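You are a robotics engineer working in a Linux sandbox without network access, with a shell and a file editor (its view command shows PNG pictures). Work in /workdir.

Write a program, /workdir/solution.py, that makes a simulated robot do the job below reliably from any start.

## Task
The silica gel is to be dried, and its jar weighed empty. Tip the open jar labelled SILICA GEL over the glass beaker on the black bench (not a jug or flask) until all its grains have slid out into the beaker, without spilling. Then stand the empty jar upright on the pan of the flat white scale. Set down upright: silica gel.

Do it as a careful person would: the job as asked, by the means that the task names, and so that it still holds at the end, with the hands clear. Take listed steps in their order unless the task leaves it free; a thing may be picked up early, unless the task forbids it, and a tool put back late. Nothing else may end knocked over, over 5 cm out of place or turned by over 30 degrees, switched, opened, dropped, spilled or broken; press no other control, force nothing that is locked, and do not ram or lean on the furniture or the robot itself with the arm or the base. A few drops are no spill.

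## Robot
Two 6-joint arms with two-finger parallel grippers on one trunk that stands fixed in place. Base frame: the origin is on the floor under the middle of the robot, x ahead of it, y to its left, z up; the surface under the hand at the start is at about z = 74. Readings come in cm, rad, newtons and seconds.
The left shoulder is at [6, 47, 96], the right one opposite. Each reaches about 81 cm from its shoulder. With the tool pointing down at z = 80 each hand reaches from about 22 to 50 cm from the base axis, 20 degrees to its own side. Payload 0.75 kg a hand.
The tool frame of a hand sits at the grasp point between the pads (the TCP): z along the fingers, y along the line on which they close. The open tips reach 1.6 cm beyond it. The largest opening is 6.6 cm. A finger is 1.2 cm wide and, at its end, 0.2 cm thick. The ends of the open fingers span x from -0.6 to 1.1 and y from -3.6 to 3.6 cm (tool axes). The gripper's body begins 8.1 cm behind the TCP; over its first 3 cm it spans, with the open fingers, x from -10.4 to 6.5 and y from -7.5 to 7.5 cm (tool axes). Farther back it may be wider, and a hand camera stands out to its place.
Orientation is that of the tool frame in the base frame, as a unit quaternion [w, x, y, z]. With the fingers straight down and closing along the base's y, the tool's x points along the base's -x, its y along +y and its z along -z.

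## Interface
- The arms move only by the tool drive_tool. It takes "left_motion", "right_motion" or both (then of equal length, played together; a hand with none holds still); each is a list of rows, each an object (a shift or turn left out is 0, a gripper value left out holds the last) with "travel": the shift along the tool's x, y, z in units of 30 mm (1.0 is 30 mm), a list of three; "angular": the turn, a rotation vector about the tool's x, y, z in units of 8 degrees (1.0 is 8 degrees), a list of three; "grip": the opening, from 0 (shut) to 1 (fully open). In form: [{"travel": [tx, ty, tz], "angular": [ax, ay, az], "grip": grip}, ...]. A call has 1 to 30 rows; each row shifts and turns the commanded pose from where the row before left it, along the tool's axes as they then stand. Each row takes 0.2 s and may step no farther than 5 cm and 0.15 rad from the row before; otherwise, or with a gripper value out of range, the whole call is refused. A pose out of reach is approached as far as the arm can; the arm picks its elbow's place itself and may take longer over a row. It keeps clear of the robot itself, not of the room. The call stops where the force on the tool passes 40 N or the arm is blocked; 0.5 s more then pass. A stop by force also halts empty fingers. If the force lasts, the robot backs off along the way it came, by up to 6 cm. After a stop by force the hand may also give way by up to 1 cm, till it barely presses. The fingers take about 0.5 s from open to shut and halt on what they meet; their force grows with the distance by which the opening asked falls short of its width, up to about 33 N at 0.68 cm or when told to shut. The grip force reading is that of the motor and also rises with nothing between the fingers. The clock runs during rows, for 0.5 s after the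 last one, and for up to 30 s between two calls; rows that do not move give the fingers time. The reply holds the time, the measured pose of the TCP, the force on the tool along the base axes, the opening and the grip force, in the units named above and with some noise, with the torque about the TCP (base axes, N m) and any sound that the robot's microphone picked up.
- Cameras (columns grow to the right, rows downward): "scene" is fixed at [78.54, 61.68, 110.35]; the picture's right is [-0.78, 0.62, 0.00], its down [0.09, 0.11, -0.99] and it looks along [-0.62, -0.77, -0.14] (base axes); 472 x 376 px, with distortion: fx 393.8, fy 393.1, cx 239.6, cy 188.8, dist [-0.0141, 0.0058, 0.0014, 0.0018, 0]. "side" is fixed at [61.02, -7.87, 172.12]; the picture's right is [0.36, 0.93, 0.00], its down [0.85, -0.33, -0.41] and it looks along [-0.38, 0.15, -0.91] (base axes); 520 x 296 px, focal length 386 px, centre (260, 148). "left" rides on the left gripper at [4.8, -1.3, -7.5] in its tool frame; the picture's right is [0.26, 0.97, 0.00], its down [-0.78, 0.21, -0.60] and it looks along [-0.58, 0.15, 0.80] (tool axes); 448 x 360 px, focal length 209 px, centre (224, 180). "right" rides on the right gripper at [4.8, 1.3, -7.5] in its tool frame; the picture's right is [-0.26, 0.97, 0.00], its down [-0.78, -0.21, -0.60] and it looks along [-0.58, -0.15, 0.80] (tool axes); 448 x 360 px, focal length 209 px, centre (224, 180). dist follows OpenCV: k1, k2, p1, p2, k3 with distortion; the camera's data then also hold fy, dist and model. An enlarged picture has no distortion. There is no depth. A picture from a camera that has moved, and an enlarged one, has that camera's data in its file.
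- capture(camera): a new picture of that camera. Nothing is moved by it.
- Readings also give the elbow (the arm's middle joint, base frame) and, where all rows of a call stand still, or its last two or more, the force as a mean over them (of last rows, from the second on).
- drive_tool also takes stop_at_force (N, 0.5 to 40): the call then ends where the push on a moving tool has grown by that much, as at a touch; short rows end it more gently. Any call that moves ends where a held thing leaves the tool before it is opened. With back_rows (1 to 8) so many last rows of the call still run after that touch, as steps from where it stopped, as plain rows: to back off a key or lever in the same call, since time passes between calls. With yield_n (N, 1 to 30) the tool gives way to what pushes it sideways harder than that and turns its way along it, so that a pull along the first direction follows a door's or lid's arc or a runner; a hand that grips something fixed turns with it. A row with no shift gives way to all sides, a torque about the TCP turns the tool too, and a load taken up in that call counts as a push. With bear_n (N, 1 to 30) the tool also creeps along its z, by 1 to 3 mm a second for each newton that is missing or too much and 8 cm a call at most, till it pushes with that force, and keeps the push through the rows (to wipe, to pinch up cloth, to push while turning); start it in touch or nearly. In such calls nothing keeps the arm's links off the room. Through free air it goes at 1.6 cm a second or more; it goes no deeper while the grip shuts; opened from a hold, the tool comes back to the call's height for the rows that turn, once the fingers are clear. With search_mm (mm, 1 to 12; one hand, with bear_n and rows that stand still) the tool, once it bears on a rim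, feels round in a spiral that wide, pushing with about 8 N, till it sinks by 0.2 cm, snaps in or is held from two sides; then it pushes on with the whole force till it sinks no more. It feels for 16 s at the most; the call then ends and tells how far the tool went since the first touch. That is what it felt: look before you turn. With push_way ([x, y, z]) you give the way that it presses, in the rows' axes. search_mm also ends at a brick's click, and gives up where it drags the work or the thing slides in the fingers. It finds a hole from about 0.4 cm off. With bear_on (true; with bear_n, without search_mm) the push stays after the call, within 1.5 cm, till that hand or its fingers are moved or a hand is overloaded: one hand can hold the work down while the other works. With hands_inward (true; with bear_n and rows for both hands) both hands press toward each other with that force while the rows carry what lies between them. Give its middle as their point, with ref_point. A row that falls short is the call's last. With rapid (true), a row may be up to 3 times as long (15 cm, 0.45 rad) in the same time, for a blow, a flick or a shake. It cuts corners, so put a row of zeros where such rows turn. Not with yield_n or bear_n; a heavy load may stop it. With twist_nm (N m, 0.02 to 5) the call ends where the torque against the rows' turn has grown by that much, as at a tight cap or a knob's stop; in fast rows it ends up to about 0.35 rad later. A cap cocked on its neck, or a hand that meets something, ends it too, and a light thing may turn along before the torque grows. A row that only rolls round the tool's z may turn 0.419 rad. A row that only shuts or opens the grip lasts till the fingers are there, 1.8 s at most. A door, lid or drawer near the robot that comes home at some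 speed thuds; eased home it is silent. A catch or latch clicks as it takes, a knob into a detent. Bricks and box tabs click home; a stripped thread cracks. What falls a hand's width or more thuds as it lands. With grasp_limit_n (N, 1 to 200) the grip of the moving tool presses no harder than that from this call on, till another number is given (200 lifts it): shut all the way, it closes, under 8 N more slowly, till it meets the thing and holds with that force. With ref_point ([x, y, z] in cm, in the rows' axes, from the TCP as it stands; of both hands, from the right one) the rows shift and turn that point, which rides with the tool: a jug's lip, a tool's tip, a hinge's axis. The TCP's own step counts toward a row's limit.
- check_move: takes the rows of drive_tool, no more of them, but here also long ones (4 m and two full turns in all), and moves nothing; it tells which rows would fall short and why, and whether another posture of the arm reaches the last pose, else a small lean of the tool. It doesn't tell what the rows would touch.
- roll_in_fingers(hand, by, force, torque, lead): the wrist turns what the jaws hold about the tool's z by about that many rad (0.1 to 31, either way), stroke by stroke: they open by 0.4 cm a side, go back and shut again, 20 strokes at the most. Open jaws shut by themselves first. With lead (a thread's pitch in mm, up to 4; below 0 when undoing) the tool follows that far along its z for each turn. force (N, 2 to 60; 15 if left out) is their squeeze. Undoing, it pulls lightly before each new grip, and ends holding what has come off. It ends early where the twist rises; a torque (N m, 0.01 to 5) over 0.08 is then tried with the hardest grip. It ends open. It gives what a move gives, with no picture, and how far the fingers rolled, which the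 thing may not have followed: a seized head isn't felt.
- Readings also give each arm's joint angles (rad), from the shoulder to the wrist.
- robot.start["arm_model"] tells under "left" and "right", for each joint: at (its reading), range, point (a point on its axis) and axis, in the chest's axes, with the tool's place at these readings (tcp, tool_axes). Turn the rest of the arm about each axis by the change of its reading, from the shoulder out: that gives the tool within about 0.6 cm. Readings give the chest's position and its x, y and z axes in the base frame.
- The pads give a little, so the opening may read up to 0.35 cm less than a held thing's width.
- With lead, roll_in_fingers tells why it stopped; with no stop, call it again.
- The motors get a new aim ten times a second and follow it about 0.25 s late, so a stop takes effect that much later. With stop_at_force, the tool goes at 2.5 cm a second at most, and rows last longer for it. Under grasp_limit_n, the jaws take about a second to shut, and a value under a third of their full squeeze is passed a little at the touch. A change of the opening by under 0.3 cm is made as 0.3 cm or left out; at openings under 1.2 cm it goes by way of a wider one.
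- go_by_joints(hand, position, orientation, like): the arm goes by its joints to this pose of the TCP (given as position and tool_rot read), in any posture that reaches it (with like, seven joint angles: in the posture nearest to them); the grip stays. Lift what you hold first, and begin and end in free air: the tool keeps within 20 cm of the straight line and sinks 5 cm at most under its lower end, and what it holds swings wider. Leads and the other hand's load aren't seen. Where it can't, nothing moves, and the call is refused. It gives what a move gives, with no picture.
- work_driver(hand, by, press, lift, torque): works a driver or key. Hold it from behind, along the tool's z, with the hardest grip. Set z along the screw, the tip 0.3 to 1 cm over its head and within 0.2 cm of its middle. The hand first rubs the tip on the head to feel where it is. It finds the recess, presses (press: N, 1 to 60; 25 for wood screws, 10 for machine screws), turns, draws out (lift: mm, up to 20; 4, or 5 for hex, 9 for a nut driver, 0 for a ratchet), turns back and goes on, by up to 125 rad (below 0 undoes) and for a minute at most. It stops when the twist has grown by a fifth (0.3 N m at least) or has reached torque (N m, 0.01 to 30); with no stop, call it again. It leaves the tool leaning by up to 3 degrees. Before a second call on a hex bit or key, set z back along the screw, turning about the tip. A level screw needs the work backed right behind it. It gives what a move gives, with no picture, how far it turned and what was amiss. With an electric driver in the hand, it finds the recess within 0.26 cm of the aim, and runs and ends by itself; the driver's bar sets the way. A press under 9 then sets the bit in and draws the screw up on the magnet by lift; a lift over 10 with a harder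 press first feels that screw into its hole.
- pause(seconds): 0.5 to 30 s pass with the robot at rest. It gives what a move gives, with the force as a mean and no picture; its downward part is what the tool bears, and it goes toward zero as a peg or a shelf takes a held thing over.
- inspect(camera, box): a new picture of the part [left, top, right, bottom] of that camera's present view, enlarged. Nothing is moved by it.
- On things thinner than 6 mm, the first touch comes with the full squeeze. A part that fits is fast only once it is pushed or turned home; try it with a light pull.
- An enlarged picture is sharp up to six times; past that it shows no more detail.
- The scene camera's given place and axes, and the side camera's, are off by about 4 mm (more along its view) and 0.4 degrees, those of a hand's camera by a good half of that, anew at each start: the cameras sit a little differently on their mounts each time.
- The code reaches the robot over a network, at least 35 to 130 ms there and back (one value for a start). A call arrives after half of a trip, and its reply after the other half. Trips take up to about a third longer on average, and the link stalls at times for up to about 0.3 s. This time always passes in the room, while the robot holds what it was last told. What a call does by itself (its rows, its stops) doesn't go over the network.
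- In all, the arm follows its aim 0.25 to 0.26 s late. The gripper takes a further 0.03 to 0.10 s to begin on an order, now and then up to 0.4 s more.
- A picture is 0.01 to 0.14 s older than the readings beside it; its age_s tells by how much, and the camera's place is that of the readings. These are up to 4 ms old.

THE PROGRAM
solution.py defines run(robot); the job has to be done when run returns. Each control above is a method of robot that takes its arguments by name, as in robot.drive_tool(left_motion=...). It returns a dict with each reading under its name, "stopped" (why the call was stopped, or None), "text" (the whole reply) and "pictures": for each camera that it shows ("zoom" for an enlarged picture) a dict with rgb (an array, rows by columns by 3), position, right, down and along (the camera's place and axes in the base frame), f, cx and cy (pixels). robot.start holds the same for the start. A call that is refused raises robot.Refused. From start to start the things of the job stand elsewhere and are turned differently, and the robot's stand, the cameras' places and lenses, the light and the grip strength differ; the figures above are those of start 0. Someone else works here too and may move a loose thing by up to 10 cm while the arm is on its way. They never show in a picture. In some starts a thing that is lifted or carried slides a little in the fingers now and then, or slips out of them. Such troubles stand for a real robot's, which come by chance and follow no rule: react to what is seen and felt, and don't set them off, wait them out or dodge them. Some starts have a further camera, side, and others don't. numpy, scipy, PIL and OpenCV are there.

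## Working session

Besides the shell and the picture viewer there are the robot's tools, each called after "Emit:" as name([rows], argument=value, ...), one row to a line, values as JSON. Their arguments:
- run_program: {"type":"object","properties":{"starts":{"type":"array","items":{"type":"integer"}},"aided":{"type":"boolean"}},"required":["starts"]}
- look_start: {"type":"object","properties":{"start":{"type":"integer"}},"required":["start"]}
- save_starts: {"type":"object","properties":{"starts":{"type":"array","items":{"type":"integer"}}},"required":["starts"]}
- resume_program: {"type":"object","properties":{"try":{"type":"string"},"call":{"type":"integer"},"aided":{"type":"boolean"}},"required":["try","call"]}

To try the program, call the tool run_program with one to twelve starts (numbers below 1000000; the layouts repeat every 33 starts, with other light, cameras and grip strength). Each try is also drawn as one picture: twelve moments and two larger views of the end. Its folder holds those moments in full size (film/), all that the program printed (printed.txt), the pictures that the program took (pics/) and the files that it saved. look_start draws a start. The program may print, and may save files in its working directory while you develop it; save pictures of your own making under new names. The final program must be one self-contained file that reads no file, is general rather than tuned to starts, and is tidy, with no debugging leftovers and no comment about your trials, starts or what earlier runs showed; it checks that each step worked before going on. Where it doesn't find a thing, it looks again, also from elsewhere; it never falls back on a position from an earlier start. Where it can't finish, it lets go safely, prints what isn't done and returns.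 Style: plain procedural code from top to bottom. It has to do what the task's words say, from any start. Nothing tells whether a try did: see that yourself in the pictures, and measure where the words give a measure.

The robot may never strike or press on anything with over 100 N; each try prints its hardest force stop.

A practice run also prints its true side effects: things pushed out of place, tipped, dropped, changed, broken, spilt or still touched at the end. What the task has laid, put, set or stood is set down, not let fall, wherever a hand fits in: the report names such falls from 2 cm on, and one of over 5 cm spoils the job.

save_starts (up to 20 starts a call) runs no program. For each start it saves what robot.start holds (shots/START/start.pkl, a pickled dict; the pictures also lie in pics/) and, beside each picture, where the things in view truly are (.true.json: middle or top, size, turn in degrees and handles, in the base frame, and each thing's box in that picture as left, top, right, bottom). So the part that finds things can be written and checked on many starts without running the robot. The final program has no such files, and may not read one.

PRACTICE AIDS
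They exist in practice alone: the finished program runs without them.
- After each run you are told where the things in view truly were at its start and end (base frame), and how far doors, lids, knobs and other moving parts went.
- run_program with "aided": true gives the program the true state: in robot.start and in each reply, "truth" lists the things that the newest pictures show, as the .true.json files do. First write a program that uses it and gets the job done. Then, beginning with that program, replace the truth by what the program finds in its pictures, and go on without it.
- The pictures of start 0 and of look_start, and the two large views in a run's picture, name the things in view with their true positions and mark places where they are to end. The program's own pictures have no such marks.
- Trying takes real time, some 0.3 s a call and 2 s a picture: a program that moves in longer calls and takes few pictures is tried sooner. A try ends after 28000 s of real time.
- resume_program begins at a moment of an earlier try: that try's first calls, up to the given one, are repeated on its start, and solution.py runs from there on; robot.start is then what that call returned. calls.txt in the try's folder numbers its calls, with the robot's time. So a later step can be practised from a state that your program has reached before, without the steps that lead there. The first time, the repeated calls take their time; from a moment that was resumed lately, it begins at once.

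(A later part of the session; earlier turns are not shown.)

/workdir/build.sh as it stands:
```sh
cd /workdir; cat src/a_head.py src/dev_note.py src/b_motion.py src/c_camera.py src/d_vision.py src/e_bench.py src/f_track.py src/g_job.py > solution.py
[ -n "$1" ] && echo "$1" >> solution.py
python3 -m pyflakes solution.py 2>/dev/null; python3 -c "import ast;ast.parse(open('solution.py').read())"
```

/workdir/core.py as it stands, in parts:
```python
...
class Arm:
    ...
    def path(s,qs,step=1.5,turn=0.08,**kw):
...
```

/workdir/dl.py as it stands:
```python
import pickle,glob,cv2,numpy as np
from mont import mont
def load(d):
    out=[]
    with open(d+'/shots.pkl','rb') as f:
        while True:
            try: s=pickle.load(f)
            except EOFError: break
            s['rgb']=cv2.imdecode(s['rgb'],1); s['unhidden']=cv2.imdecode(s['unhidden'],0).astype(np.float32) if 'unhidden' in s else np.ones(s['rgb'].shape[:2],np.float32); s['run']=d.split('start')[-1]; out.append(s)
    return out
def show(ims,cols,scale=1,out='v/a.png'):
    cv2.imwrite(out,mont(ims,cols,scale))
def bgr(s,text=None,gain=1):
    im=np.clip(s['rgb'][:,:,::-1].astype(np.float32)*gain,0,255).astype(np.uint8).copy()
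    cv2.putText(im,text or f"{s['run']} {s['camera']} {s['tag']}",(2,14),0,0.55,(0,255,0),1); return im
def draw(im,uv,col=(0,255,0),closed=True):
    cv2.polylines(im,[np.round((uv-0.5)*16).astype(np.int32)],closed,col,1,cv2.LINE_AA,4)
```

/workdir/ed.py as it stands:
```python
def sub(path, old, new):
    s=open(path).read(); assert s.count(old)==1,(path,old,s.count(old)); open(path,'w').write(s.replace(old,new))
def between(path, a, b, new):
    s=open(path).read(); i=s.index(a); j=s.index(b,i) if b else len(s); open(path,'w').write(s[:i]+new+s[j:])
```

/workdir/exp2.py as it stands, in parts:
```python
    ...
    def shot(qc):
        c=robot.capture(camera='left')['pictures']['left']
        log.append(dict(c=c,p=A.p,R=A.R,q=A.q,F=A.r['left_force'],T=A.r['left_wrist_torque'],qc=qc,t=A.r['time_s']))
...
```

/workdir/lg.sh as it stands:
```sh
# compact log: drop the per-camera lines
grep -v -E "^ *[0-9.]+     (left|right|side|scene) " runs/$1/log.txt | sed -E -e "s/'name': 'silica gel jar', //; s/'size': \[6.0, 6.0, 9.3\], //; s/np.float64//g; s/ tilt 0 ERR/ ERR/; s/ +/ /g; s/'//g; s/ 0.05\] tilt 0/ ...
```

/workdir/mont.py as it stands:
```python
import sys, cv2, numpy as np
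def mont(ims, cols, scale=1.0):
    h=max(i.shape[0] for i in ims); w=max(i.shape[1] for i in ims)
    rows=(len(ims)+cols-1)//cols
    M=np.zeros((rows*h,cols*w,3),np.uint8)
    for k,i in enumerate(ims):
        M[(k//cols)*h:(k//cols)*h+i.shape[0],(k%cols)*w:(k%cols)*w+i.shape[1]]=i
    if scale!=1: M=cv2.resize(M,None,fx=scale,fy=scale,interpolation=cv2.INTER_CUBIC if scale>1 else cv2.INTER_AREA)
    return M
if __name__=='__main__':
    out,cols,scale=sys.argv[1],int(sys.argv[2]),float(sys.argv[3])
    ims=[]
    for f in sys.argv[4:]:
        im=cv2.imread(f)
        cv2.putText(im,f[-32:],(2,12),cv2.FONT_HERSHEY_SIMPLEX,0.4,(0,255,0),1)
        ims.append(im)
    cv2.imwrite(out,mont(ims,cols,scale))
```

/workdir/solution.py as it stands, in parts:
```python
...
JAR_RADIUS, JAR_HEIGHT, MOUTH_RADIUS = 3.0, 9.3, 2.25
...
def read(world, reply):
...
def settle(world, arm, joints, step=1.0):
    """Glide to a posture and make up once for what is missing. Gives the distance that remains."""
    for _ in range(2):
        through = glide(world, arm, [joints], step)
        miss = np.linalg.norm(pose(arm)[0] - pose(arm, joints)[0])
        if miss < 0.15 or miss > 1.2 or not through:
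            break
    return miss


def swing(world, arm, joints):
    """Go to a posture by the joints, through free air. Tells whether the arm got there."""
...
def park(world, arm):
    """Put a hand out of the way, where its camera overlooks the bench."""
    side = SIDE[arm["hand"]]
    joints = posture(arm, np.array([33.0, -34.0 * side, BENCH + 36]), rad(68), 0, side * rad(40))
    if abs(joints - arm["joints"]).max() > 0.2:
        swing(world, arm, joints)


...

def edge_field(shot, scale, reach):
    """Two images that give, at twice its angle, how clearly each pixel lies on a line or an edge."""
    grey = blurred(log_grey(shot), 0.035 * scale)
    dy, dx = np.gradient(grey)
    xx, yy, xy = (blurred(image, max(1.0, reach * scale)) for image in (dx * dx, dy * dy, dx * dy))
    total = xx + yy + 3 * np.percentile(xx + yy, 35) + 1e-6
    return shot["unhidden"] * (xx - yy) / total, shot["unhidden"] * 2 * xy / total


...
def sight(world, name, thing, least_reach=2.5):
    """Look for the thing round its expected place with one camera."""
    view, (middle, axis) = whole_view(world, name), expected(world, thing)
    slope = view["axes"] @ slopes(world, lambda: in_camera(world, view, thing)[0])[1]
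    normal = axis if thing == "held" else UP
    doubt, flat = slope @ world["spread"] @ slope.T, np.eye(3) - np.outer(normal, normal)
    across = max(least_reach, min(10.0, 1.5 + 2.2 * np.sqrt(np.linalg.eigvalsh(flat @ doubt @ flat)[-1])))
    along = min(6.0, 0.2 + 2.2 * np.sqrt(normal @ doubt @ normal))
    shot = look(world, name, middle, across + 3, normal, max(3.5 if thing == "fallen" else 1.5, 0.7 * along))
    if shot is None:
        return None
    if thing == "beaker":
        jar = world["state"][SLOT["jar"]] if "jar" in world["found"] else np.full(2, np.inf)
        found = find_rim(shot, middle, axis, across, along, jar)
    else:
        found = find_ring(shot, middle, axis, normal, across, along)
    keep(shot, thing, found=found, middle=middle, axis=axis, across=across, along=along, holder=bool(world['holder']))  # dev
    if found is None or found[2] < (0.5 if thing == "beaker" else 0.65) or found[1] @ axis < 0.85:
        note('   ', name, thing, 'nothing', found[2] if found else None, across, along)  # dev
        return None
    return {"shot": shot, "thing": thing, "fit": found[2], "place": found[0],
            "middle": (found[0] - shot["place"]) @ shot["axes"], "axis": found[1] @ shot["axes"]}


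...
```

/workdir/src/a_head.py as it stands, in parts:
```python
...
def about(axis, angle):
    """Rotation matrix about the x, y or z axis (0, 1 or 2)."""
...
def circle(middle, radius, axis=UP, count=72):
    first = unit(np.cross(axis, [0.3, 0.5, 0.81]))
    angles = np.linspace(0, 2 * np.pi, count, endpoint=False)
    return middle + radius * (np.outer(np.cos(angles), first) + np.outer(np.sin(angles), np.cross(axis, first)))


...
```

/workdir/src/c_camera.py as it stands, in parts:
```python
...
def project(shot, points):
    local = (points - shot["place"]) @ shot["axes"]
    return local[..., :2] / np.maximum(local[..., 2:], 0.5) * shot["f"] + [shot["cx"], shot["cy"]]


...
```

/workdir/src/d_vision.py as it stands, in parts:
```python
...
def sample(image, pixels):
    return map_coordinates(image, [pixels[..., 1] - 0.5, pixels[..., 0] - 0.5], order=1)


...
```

```bash
cd /workdir; sh lg.sh 028_start177240 170 | sed -n '/LAY/,$p' | grep -v " down \| tip \|= held -\|heading\|= fallen 0.0\|= beaker" | head -75
```

```text
 37.6 LAY [40.62 0.2 ] 196.49
 59.9 SEARCH jar
 59.9 = fallen 3.55 [34.14 -1.81 77. ] tilt 90 ERR [-6.06 -1.81 0.1 ] tilt 91
 59.9 = fallen 2.85 [34.14 -1.83 77. ] tilt 90 ERR [-6.06 -1.83 0.1 ] tilt 91
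 59.9 = fallen 3.51 [34.14 -1.77 77. ] tilt 90 ERR [-6.06 -1.77 0.1 ] tilt 91
 59.9 = fallen 1.74 [34.4 -2.09 77. ] tilt 90 ERR [-5.8 -2.09 0.1 ] tilt 91
 59.9 = fallen 2.47 [34.48 -2.61 77. ] tilt 90 ERR [-5.72 -2.61 0.1 ] tilt 91
 59.9 = fallen 2.47 [34.27 -1.71 77. ] tilt 90 ERR [-5.93 -1.71 0.1 ] tilt 91
 59.9 = fallen 3.55 [40.01 -0.23 77. ] tilt 90 ERR [-0.19 -0.23 0.1 ] tilt 91
 59.9 = fallen 2.85 [39.98 -0.17 77. ] tilt 90 ERR [-0.22 -0.17 0.1 ] tilt 91
 59.9 = fallen 3.58 [40.01 -0.24 77. ] tilt 90 ERR [-0.19 -0.24 0.1 ] tilt 91
 59.9 = fallen 2.51 [39.9 0.61 77. ] tilt 90 ERR [-0.3 0.61 0.1 ] tilt 91
 59.9 = fallen 2.52 [40.27 -0.73 77. ] tilt 90 ERR [ 0.07 -0.73 0.1 ] tilt 91
 59.9 = fallen 2.46 [39.95 0.47 77. ] tilt 90 ERR [-0.25 0.47 0.1 ] tilt 91
 59.9 scale [ 30.5 -17.5] 0.0 0.76 true [30.5, -17.0, 74.9]
119.2 = fallen 3.63 [40.01 -0.28 77. ] tilt 90 ERR [-0.19 -0.28 0.1 ] tilt 91
119.2 fallen grip left [40.25 -0.2 77. ] [-0.96 -0.29 0. ] [-0.9 -0. -0.44] 2.34 {centre: [40.2, 0.0, 76.9], yaw: 108.0, tilt: 91, foot_top_z: [73.2, 80.6]}
125.2 way in (6.0, 10.0) True [-0.08 0.07 -0.38] [ 1.21 0.82 0.99 -0.5 1.3 -1.55] [3.9, -14.4, 1.1]
125.2 = fallen 3.83 [40.02 -0.27 77. ] tilt 90 ERR [-0.18 -0.27 0.1 ] tilt 91
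128.9 way in (4.5, 6.5) True [-0.09 0.07 -0.2 ] [ 1.19 0.87 1.01 -0.51 1.23 -1.54] [-7.7, 17.8, 3.0]
128.9 = fallen 3.8 [40.02 -0.24 77. ] tilt 90 ERR [-0.18 -0.24 0.1 ] tilt 91
133.4 way in (3.3, 1.5) True [ 0.04 0.02 -0.21] [ 1.16 0.96 1.02 -0.53 1.13 -1.52] [1.6, -5.9, 4.2]
135.0 way in (0.0, 0.0) True [-0.11 0.02 0.01] [ 1.11 1. 0.98 -0.53 1.11 -1.57] [-10.8, 18.8, 4.6]
136.5 gap 5.71 {centre: [40.3, -0.2, 76.9], yaw: 107.0, tilt: 91, foot_top_z: [73.2, 80.7]}
139.0 t 139.0 stopped in row 8 (left hand): the held thing left the tool; the commanded pose is now the measured one [stopped in row 8 (left hand): the held thing left th
144.3 SEARCH jar
144.3 = fallen 3.53 [34.22 -1.56 77. ] tilt 90 ERR [-5.98 -1.96 0. ] tilt 90
144.3 = fallen 2.87 [34.19 -1.49 77. ] tilt 90 ERR [-6.01 -1.89 0. ] tilt 90
144.3 = fallen 2.88 [34.22 -1.57 77. ] tilt 90 ERR [-5.98 -1.97 0. ] tilt 90
144.3 = fallen 1.75 [34.4 -1.72 77. ] tilt 90 ERR [-5.8 -2.12 0. ] tilt 90
144.3 = fallen 2.51 [34.63 -2.63 77. ] tilt 90 ERR [-5.57 -3.03 0. ] tilt 90
144.3 = fallen 3.57 [40.07 0.19 77. ] tilt 90 ERR [-0.13 -0.21 0. ] tilt 90
144.3 = fallen 2.86 [40.15 -0.02 77. ] tilt 90 ERR [-0.05 -0.42 0. ] tilt 90
144.3 = fallen 2.47 [39.97 0.77 77. ] tilt 90 ERR [-0.23 0.37 0. ] tilt 90
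144.3 = fallen 1.84 [40.31 -0.43 77. ] tilt 90 ERR [ 0.11 -0.83 0. ] tilt 90
144.3 SURPRISED fallen [(right, (0.79), 170, array([ 33.33, -11.96, 87.8 ]))]
144.3 scale [ 30.5 -17.5] 0.0 0.75 true [30.5, -17.0, 74.9]
200.1 = fallen 3.7 [40.08 0.13 77. ] tilt 90 ERR [-0.12 -0.27 0. ] tilt 90
200.1 fallen grip left [40.33 0.21 77. ] [-0.96 -0.28 0. ] [-0.9 -0. -0.44] 2.42 {centre: [40.2, 0.4, 77.0], yaw: 108.0, tilt: 90, foot_top_z: [73.3, 80.7]}
206.6 way in (6.0, 10.0) True [ 0.02 -0.07 0.08] [ 1.21 0.81 1.01 -0.51 1.3 -1.56] [-7.9, 22.3, -0.9]
206.6 = fallen 3.83 [40.11 0.13 77. ] tilt 90 ERR [-0.09 -0.27 0. ] tilt 90
210.6 way in (4.5, 6.5) True [-0.12 -0.12 -0.26] [ 1.19 0.86 1.03 -0.52 1.22 -1.54] [4.4, -12.4, 0.4]
210.6 = fallen 3.8 [40.13 0.15 77. ] tilt 90 ERR [-0.07 -0.25 0. ] tilt 90
215.7 way in (3.3, 1.5) True [-0.07 0.04 -0.28] [ 1.16 0.94 1.05 -0.54 1.12 -1.51] [-9.0, 22.6, 2.8]
218.0 way in (0.0, 0.0) True [ 0.01 0.15 -0.07] [ 1.1 0.99 1.01 -0.54 1.09 -1.56] [-9.3, 19.2, 4.6]
219.5 gap 5.71 {centre: [40.2, 0.4, 77.0], yaw: 107.0, tilt: 90, foot_top_z: [73.3, 80.7]}
223.6 = held 2.69 [34.27 -1.88 92.19] tilt 89 ERR [-0.13 -0.38 -0.01] tilt 90 in hand [-2.98 0. -1.28] [26.89 -0.54]
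230.8 = held 2.66 [35.03 -1.81 95.59] ERR [-0.07 -0.51 -0.01] tilt 1 in hand [-3.34 -0.02 -1.05] [26.45 -0.13]
233.2 = held 3.51 [46.87 22.24 94.4 ] tilt 2 ERR [ 0.07 -0.16 -0. ] tilt 1 in hand [-2.89 -0.02 -0.92] [27.62 0.36]
241.7 = held 2.87 [43.87 12.96 89.99] tilt 91 ERR [-0.03 -0.24 -0.01] tilt 91 in hand [-1.76 -0.01 -0.51] [30.25 0.25]
249.7 = held 2.64 [46.96 22.7 92.81] tilt 4 ERR [ 0.06 -0.2 -0.09] tilt 4 in hand [-1.84 -0.05 -0.36] [31.05 0.27]
249.7 = held 2.63 [46.92 22.71 92.71] tilt 4 ERR [ 0.02 -0.19 -0.19] tilt 4 in hand [-1.74 -0.07 -0.35] [30.95 0.27]
255.3 goal {thing: jar, place: array([40.31, 0.26, 74. ]), pitch: (0.5401613211052021), foot: array([ 4.87, -0.11, 3.61]), lean: (0.0), swerve: (-0.0), merit: (1.7)}
257.2 scale [ 30.5 -17.5] 0.0 0.91 true [30.5, -17.0, 74.9]
260.2 = held 2.56 [40. 0.42 87.42] tilt 5 ERR [ 0. -0.38 -0.08] tilt 5 in hand [-1.44 -0.08 -0.68] [36.39 -0.01]
265.5 = held 2.68 [40.27 0.3 84.68] tilt 5 ERR [ 0.07 -0.3 -0.12] tilt 4 in hand [-1.16 0. -0.82] [41.12 -0.16]
271.1 = held 2.69 [40.47 -0.14 81.96] tilt 2 ERR [ 0.17 -0.54 -0.04] tilt 1 in hand [-1.31 -0. -0.64] [42.38 -0.37]
280.0 open [ 0.32 0.11 -0.21] {centre: [40.9, 0.4, 78.6], yaw: -129.0, tilt: 0, foot_top_z: [74.0, 83.3]}
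284.4 left {centre: [40.9, 0.4, 78.6], yaw: -129.0, tilt: 0, foot_top_z: [74.0, 83.3]}
286.5 = jar 3.2 [40.76 -0.07 78.65] ERR [-0.14 -0.47]
286.5 scale [ 30.5 -17.5] 0.0 0.75 true [30.5, -17.0, 74.9]
291.2 = jar 2.7 [40.78 -0.03 78.65] ERR [-0.12 -0.43]
291.2 grip left [26. -0.] 5.32 True offsets [-1. -0.19 0.43 2.34 0.34 0.89]
297.6 way in (6.0, 10.0) True [ 0.14 0.12 -0.21] [ 0.95 0.4 2.12 -0.04 -0.49 -0.02] [-5.5, 7.9, 5.0]
297.6 = jar 3.45 [40.78 -0.02 78.65] ERR [-0.12 -0.42]
301.0 way in (4.5, 6.5) True [0.16 0.02 0.04] [ 0.95 0.52 2.05 -0.04 -0.56 -0.01] [-5.4, 6.3, 6.6]
301.0 = jar 2.51 [40.77 -0.02 78.65] ERR [-0.13 -0.42]
305.3 way in (3.3, 1.5) True [-0.06 -0.17 -0.17] [ 0.95 0.7 1.97 -0.04 -0.65 -0.02] [0.0, 1.1, 5.6]
307.6 way in (0.0, 0.0) True [ 0.2 0.12 -0.03] [ 0.95 0.79 1.82 -0.03 -0.6 -0.02] [-6.0, 11.1, 7.3]
309.1 gap 5.71 {centre: [40.9, 0.3, 78.7], yaw: -129.0, tilt: 0, foot_top_z: [74.0, 83.3]}
313.0 = held 2.4 [37.17 4.72 93.8 ] tilt 1 ERR [-0.03 -0.38 0.2 ] tilt 1 in hand [-3.06 -0.08 -1.53] [26.5 -0.1]
315.5 = held 3.55 [46.75 22.63 94.1 ] tilt 1 ERR [-0.05 -0.27 0. ] tilt 1 in hand [-2.78 -0.05 -1.54] [27.76 0.05]
323.5 = held 2.86 [43.71 13.7 90.31] tilt 92 ERR [-0.19 -0.3 0.01] tilt 91 in hand [-2.56 0.03 -1.56] [27.72 0.2 ]
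328.2 = held 2.79 [44.58 14.8 89.76] tilt 110 ERR [-0.12 -0.3 -0.04] tilt 109 in hand [-2.52 0.05 -1.55] [28.28 0.18]
332.9 = held 0.96 [45.25 16.27 90.21] tilt 130 ERR [-0.25 -0.13 0.01] tilt 130 in hand [-2.51 0.08 -1.7 ] [28.51 0.28]
```

```bash
cd /workdir; for r in 181743 145571; do echo == $r; sh lg.sh 028_start$r 190 | sed -n '/LAY/,$p' | grep -v " down \| tip \|= held -\|heading\|= fallen 0.0\|= beaker" | head -32; done; grep -n -i "stop\|force" runs/028_start181743/log.txt | cut -c1-300 | head; grep LAY runs/028_start132014/log.txt
```

```text
== 181743
 34.5 LAY [41.96 7.24] 32.12
 54.6 t 54.6 stopped (left hand): the force on the tool passed its limit at 40 N (the readings are from after the stop); the commanded pose is now the measured one [stopped (left hand): the 
 54.6 SEARCH jar
 54.6 = jar 0.0 [50.97 18.65 78.65] ERR [ 8.77 10.75 1.75] tilt 91
 54.6 = fallen 2.59 [41.52 8.96 77. ] tilt 90 ERR [-0.68 1.06 0.1 ] tilt 91
 54.6 = fallen 2.58 [41.15 8.32 77. ] tilt 90 ERR [-1.05 0.42 0.1 ] tilt 91
 54.6 = fallen 2.62 [41.53 8.96 77. ] tilt 90 ERR [-0.67 1.06 0.1 ] tilt 91
 54.6 = fallen 2.7 [42.32 7.88 77. ] tilt 90 ERR [ 0.12 -0.02 0.1 ] tilt 91
 54.6 = fallen 1.92 [42.07 7.72 77. ] tilt 90 ERR [-0.13 -0.18 0.1 ] tilt 91
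 54.6 = fallen 2.7 [42.31 7.85 77. ] tilt 90 ERR [ 0.11 -0.05 0.1 ] tilt 91
 54.6 SURPRISED fallen [(scene, (0.82), 39, array([49.16, 15.86, 81.66]))]
 54.6 = fallen 0.84 [43.8 7.59 77. ] tilt 90 ERR [ 1.6 -0.31 0.1 ] tilt 91
 54.6 = fallen 0.74 [46.26 7.05 77. ] tilt 90 ERR [ 4.06 -0.85 0.1 ] tilt 91
 54.6 = fallen 2.39 [47.26 11.31 77. ] tilt 90 ERR [5.06 3.41 0.1 ] tilt 91
 54.6 = fallen 2.45 [46.77 10.59 77. ] tilt 90 ERR [4.57 2.69 0.1 ] tilt 91
 54.6 = fallen 2.42 [47.3 11.39 77. ] tilt 90 ERR [5.1 3.49 0.1 ] tilt 91
 54.6 = fallen 1.73 [47.32 10.87 77. ] tilt 90 ERR [5.12 2.97 0.1 ] tilt 91
 54.6 = fallen 1.74 [47.35 10.87 77. ] tilt 90 ERR [5.15 2.97 0.1 ] tilt 91
 54.6 scale [ 30.5 -17. ] 0.0 0.87 true [30.5, -17.0, 74.9]
104.8 = fallen 2.71 [42.29 7.83 77. ] tilt 90 ERR [ 0.09 -0.07 0.1 ] tilt 91
104.8 fallen grip left [42.08 7.76 77. ] [0.84 0.54 0. ] [-0.94 -0. -0.34] 2.1 {centre: [42.2, 7.9, 76.9], yaw: 120.0, tilt: 91, foot_top_z: [72.6, 81.2]}
111.0 way in (6.0, 10.0) True [ 0.05 0.14 -0.15] [0.63 0.89 0.82 0.26 1.56 1.13] [-26.1, 19.2, -2.3]
111.0 = fallen 2.75 [42.32 7.9 77. ] tilt 90 ERR [0.12 0. 0.1 ] tilt 91
114.5 way in (4.5, 6.5) True [ 0.11 -0.21 0.01] [0.66 0.91 0.91 0.27 1.45 1.11] [-9.4, 6.9, -5.3]
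114.5 = fallen 2.73 [42.31 7.91 77. ] tilt 90 ERR [0.11 0.01 0.1 ] tilt 91
118.3 way in (3.3, 1.5) True [ 0.02 -0.04 -0.13] [0.68 0.96 0.98 0.27 1.33 1.1 ] [0.0, 0.8, 5.7]
120.7 way in (0.0, 0.0) True [ 0.06 -0.04 -0.01] [0.73 0.94 1.07 0.29 1.24 1.12] [-1.1, 0.3, -7.7]
122.2 gap 5.7 {centre: [42.3, 7.8, 77.1], yaw: 121.0, tilt: 91, foot_top_z: [72.8, 81.4]}
126.0 = held 1.85 [46.93 11.02 93.05] tilt 93 ERR [-0.17 -0.28 -0.05] tilt 91 in hand [-2.82 0. -0.83] [17.76 -0.24]
132.9 = held 2.81 [47.33 10.72 95.61] tilt 2 ERR [-0.17 -0.18 -0.09] tilt 1 in hand [-2.94 -0.11 -0.85] [17.87 -0.41]
135.4 = held 2.81 [45.29 25.81 94.81] tilt 1 ERR [-0.21 -0.29 -0.09] tilt 2 in hand [-2.78 -0.08 -0.92] [17.87 -0.27]
144.9 = held 1.85 [42.19 17.73 89.94] tilt 92 ERR [-0.31 -0.37 -0.06] tilt 91 in hand [-3.03 -0.01 -0.87] [16.58 -0.58]
== 145571
 41.4 LAY [39.96 -8.24] 258.77
 66.3 SEARCH jar
 66.3 = jar 0.67 [ 38.47 -10.79 78.65] ERR [-1.33 -2.29 1.75] tilt 91
 66.3 = jar 0.66 [ 38.44 -10.72 78.65] ERR [-1.36 -2.22 1.75] tilt 91
 66.3 = fallen 0.73 [ 37.98 -12.64 77. ] tilt 90 ERR [-1.82 -4.14 0.1 ] tilt 91
 66.3 = fallen 0.67 [ 37.52 -14.38 78.8 ] tilt 90 ERR [-2.28 -5.88 1.9 ] tilt 91
 66.3 = fallen 0.74 [ 37.4 -16.36 78.8 ] tilt 90 ERR [-2.4 -7.86 1.9 ] tilt 91
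 66.3 = fallen 0.78 [ 38.27 -15.7 78.8 ] tilt 90 ERR [-1.53 -7.2 1.9 ] tilt 91
 66.3 = fallen 0.69 [ 39.17 -14.12 78.8 ] tilt 90 ERR [-0.63 -5.62 1.9 ] tilt 91
 66.3 = fallen 0.7 [ 43.97 -11.13 77. ] tilt 90 ERR [ 4.17 -2.63 0.1 ] tilt 91
 66.3 = fallen 0.67 [41.51 -9.81 77. ] tilt 90 ERR [ 1.71 -1.31 0.1 ] tilt 91
 66.3 = fallen 0.94 [39.04 -9.75 77. ] tilt 90 ERR [-0.76 -1.25 0.1 ] tilt 91
 66.3 = fallen 0.9 [38.68 -9.18 77. ] tilt 90 ERR [-1.12 -0.68 0.1 ] tilt 91
 66.3 = fallen 0.68 [35.12 -8.88 77. ] tilt 90 ERR [-4.68 -0.38 0.1 ] tilt 91
114.0 SEARCH jar
114.0 = fallen 1.38 [ 35.82 -11.82 77. ] tilt 90 ERR [-3.98 -3.32 0.1 ] tilt 91
114.0 = fallen 1.47 [ 34.8 -12.9 77. ] tilt 90 ERR [-5. -4.4 0.1] tilt 91
114.0 = fallen 1.36 [ 35.95 -14.21 78.8 ] tilt 90 ERR [-3.85 -5.71 1.9 ] tilt 91
114.0 = fallen 0.7 [ 33.44 -15.16 78.8 ] tilt 90 ERR [-6.36 -6.66 1.9 ] tilt 91
114.0 = fallen 1.52 [ 36.72 -16. 78.8 ] tilt 90 ERR [-3.08 -7.5 1.9 ] tilt 91
114.0 = fallen 1.52 [ 36.63 -15.71 78.8 ] tilt 90 ERR [-3.17 -7.21 1.9 ] tilt 91
114.0 = fallen 0.78 [ 38.27 -15.69 78.8 ] tilt 90 ERR [-1.53 -7.19 1.9 ] tilt 91
114.0 = fallen 0.85 [ 38.8 -13.3 78.8] tilt 90 ERR [-1. -4.8 1.9] tilt 91
114.0 = fallen 0.69 [ 39.32 -13.28 77. ] tilt 90 ERR [-0.48 -4.78 0.1 ] tilt 91
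114.0 = fallen 1.38 [ 41.48 -10.25 77. ] tilt 90 ERR [ 1.68 -1.75 0.1 ] tilt 91
114.0 = fallen 1.45 [ 40.7 -10.18 77. ] tilt 90 ERR [ 0.9 -1.68 0.1 ] tilt 91
114.0 = fallen 1.46 [ 40.01 -10.01 77. ] tilt 90 ERR [ 0.21 -1.51 0.1 ] tilt 91
114.0 = fallen 1.47 [39.71 -9.92 77. ] tilt 90 ERR [-0.09 -1.42 0.1 ] tilt 91
114.0 = fallen 1.77 [38.45 -8.82 77. ] tilt 90 ERR [-1.35 -0.32 0.1 ] tilt 91
114.0 = fallen 1.77 [38.34 -8.34 77. ] tilt 90 ERR [-1.46 0.16 0.1 ] tilt 91
114.0 = fallen 1.6 [38.22 -8.9 77. ] tilt 90 ERR [-1.58 -0.4 0.1 ] tilt 91
114.0 = fallen 1.59 [38.37 -7.69 77. ] tilt 90 ERR [-1.43 0.81 0.1 ] tilt 91
55: 54.6   t 54.6 stopped (left hand): the force on the tool passed its limit at 40 N (the readings are from after the stop); the commanded pose is now the measured one ['stopped (left hand): the force on the tool passed its limit at 40 N (the readings are from after the stop); the commanded pose is
 43.3 CANNOT LAY
```

View /workdir/runs/028_start177240/film.png

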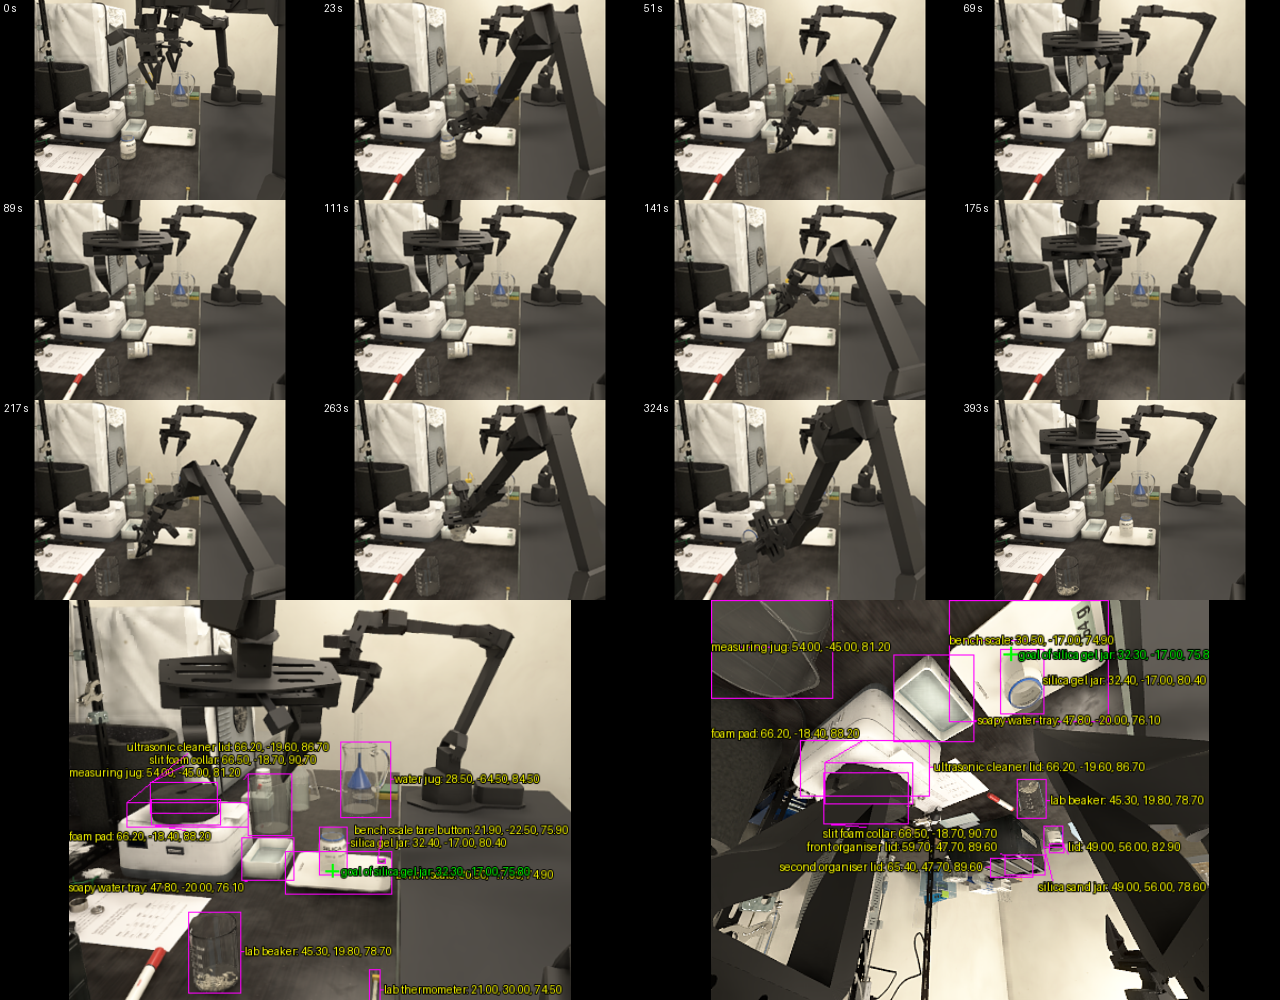

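```bash
cd /workdir; awk '$2>44 && $2<57' runs/028_start181743/calls.txt | head -12; sed -n 53,56p runs/028_start181743/log.txt | cut -c1-900; cat > t11.py <<'EOF'
from evplan import *
from dl import *
np.set_printoptions(precision=2,suppress=True,linewidth=200)
ims=[]
for run,h in (('177240',196),('181743',32),('145571',259)):
    S=[s for s in load('runs/028_start'+run) if s['tag']=='fallen']; seen=set()
    for s in S[::-1]:
        key=(s['camera'],round(s['t']))
        if key in seen or s['across']<10: continue
        seen.add(key)
        t=s['truth']['silica gel jar']; a=M.about(2,np.radians(h))[:,0]; c=np.array(t['centre'])-0.25*a; ring=c+3.3*a
        grey=s['rgb'].astype(np.float32).mean(2); grey/=np.percentile(grey,99); out=[]
        im=bgr(s,f"{run} {s['camera']} {s['t']}")
        for sg in (1,-1):
            P=np.vstack([M.circle(ring-sg*d*a,2.2,a,24) for d in (2.5,3.3,4.1)]); uv=M.project(s,P)
            out.append(M.sample(grey,uv).mean()); draw(im,uv,(0,255,0) if sg>0 else (0,0,255))
        print(run,key,np.array(out)); k=300/max(im.shape[:2]); ims.append(cv2.resize(im,None,fx=k,fy=k,interpolation=cv2.INTER_AREA))
show(ims,5)
EOF
sh build.sh; python3 t11.py
```

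```text
51 46.8 s drive_tool
52 47.8 s drive_tool
53 48.7 s drive_tool
54 49.7 s drive_tool
55 53.4 s drive_tool
56 54.6 s go_by_joints
57 54.6 s inspect
58 55.2 s inspect
59 55.7 s inspect
60 55.8 s inspect
61 56.3 s inspect
 34.5 FAKE topple lay (-3, 2, -70)
 34.5 LAY [41.96  7.24] 32.12
 54.6   t 54.6 stopped (left hand): the force on the tool passed its limit at 40 N (the readings are from after the stop); the commanded pose is now the measured one ['stopped (left hand): the force on the tool passed its limit at 40 N (the readings are from after the stop); the commanded pose is now the measured one']
 54.6   SEARCH jar
177240 ('left', 144) [0.87 0.25]
177240 ('right', 144) [0.85 0.23]
177240 ('scene', 144) [0.77 0.19]
177240 ('side', 144) [0.95 0.25]
177240 ('left', 60) [0.86 0.21]
177240 ('right', 60) [0.84 0.23]
177240 ('scene', 60) [0.78 0.24]
177240 ('side', 60) [0.94 0.24]
181743 ('left', 55) [0.8  0.17]
181743 ('right', 55) [0.53 0.25]
181743 ('scene', 55) [0.63 0.3 ]
145571 ('left', 114) [0.35 0.57]
145571 ('right', 114) [0.69 0.6 ]
145571 ('scene', 114) [0.59 0.83]
145571 ('left', 66) [0.6  0.46]
145571 ('right', 66) [0.71 0.61]
145571 ('scene', 66) [0.59 0.81]
```

View /workdir/v/a.png

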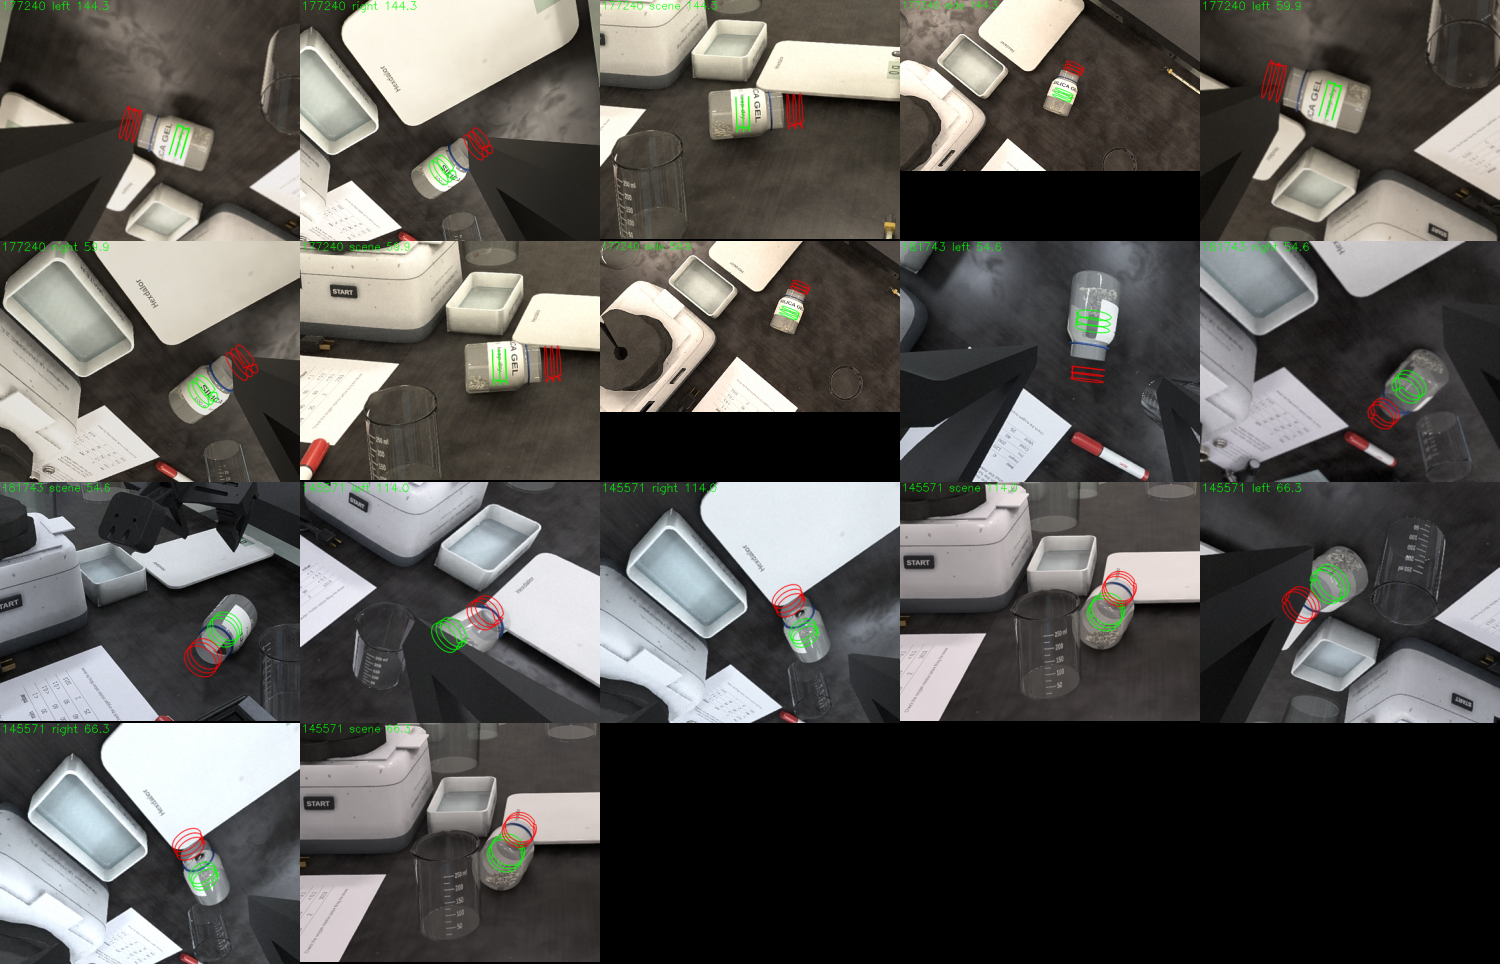

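```bash
cd /workdir; cat > /tmp/e2.py <<'EOF'
import sys,glob
sys.path.insert(0,'/workdir')
from ed import sub, between
def S(old,new):
    hits=[p for p in glob.glob('/workdir/src/[a-g]_*.py') if old in open(p).read()]
    assert len(hits)==1,(old,hits)
    sub(hits[0],old,new)
S('''def edge_field(''','''def label_light(shot, ring, axis):
    """How light (0 to 1) the picture is where the label of a jar with this ring would be."""
    grey = shot["rgb"].astype(np.float32).mean(2)
    label = np.vstack([circle(ring - below * axis, MOUTH_RADIUS, axis, 24) for below in (2.5, 3.3, 4.1)])
    return sample(grey, project(shot, label)).mean() / (np.percentile(grey, 99) + 1)


def edge_field(''')
S('''    return {"shot": shot, "thing": thing, "fit": found[2], "place": found[0],
            "middle": (found[0] - shot["place"]) @ shot["axes"], "axis": found[1] @ shot["axes"]}
''','''    middle, axis, fit = found
    # A ring seen from the side doesn't tell on which side of it the jar lies; the white label does.
    if thing == "fallen":
        fit -= 0.5 * max(0.0, 0.55 - label_light(shot, middle, axis))
    return {"shot": shot, "thing": thing, "fit": fit, "place": middle,
            "middle": (middle - shot["place"]) @ shot["axes"], "axis": axis @ shot["axes"]}
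''')
S('''    if abs(joints - arm["joints"]).max() > 0.2:
        swing(world, arm, joints)
''','''    for _ in range(2):
        if abs(joints - arm["joints"]).max() > 0.2:
            swing(world, arm, joints)
''')
EOF
python3 /tmp/e2.py && rm -rf /tmp/scen && mkdir /tmp/scen && sh build.sh "DEV['fake']=[{'topple':('lay',(-4,4,0))},{'topple':('lay',(-4,2,50))},{'topple':('lay',(-3,3,-40)),'hide':['side']},{'topple':('lay',(-5,0,20)),'hide':['side']},{},{},{},{}]"; sed -n '/^def park/,/^# ---/p' solution.py
```

```text
def park(world, arm):
    """Put a hand out of the way, where its camera overlooks the bench."""
    side = SIDE[arm["hand"]]
    joints = posture(arm, np.array([33.0, -34.0 * side, BENCH + 36]), rad(68), 0, side * rad(40))
    for _ in range(2):
        if abs(joints - arm["joints"]).max() > 0.2:
            swing(world, arm, joints)


# ---------------------------------------------------------------- cameras
```

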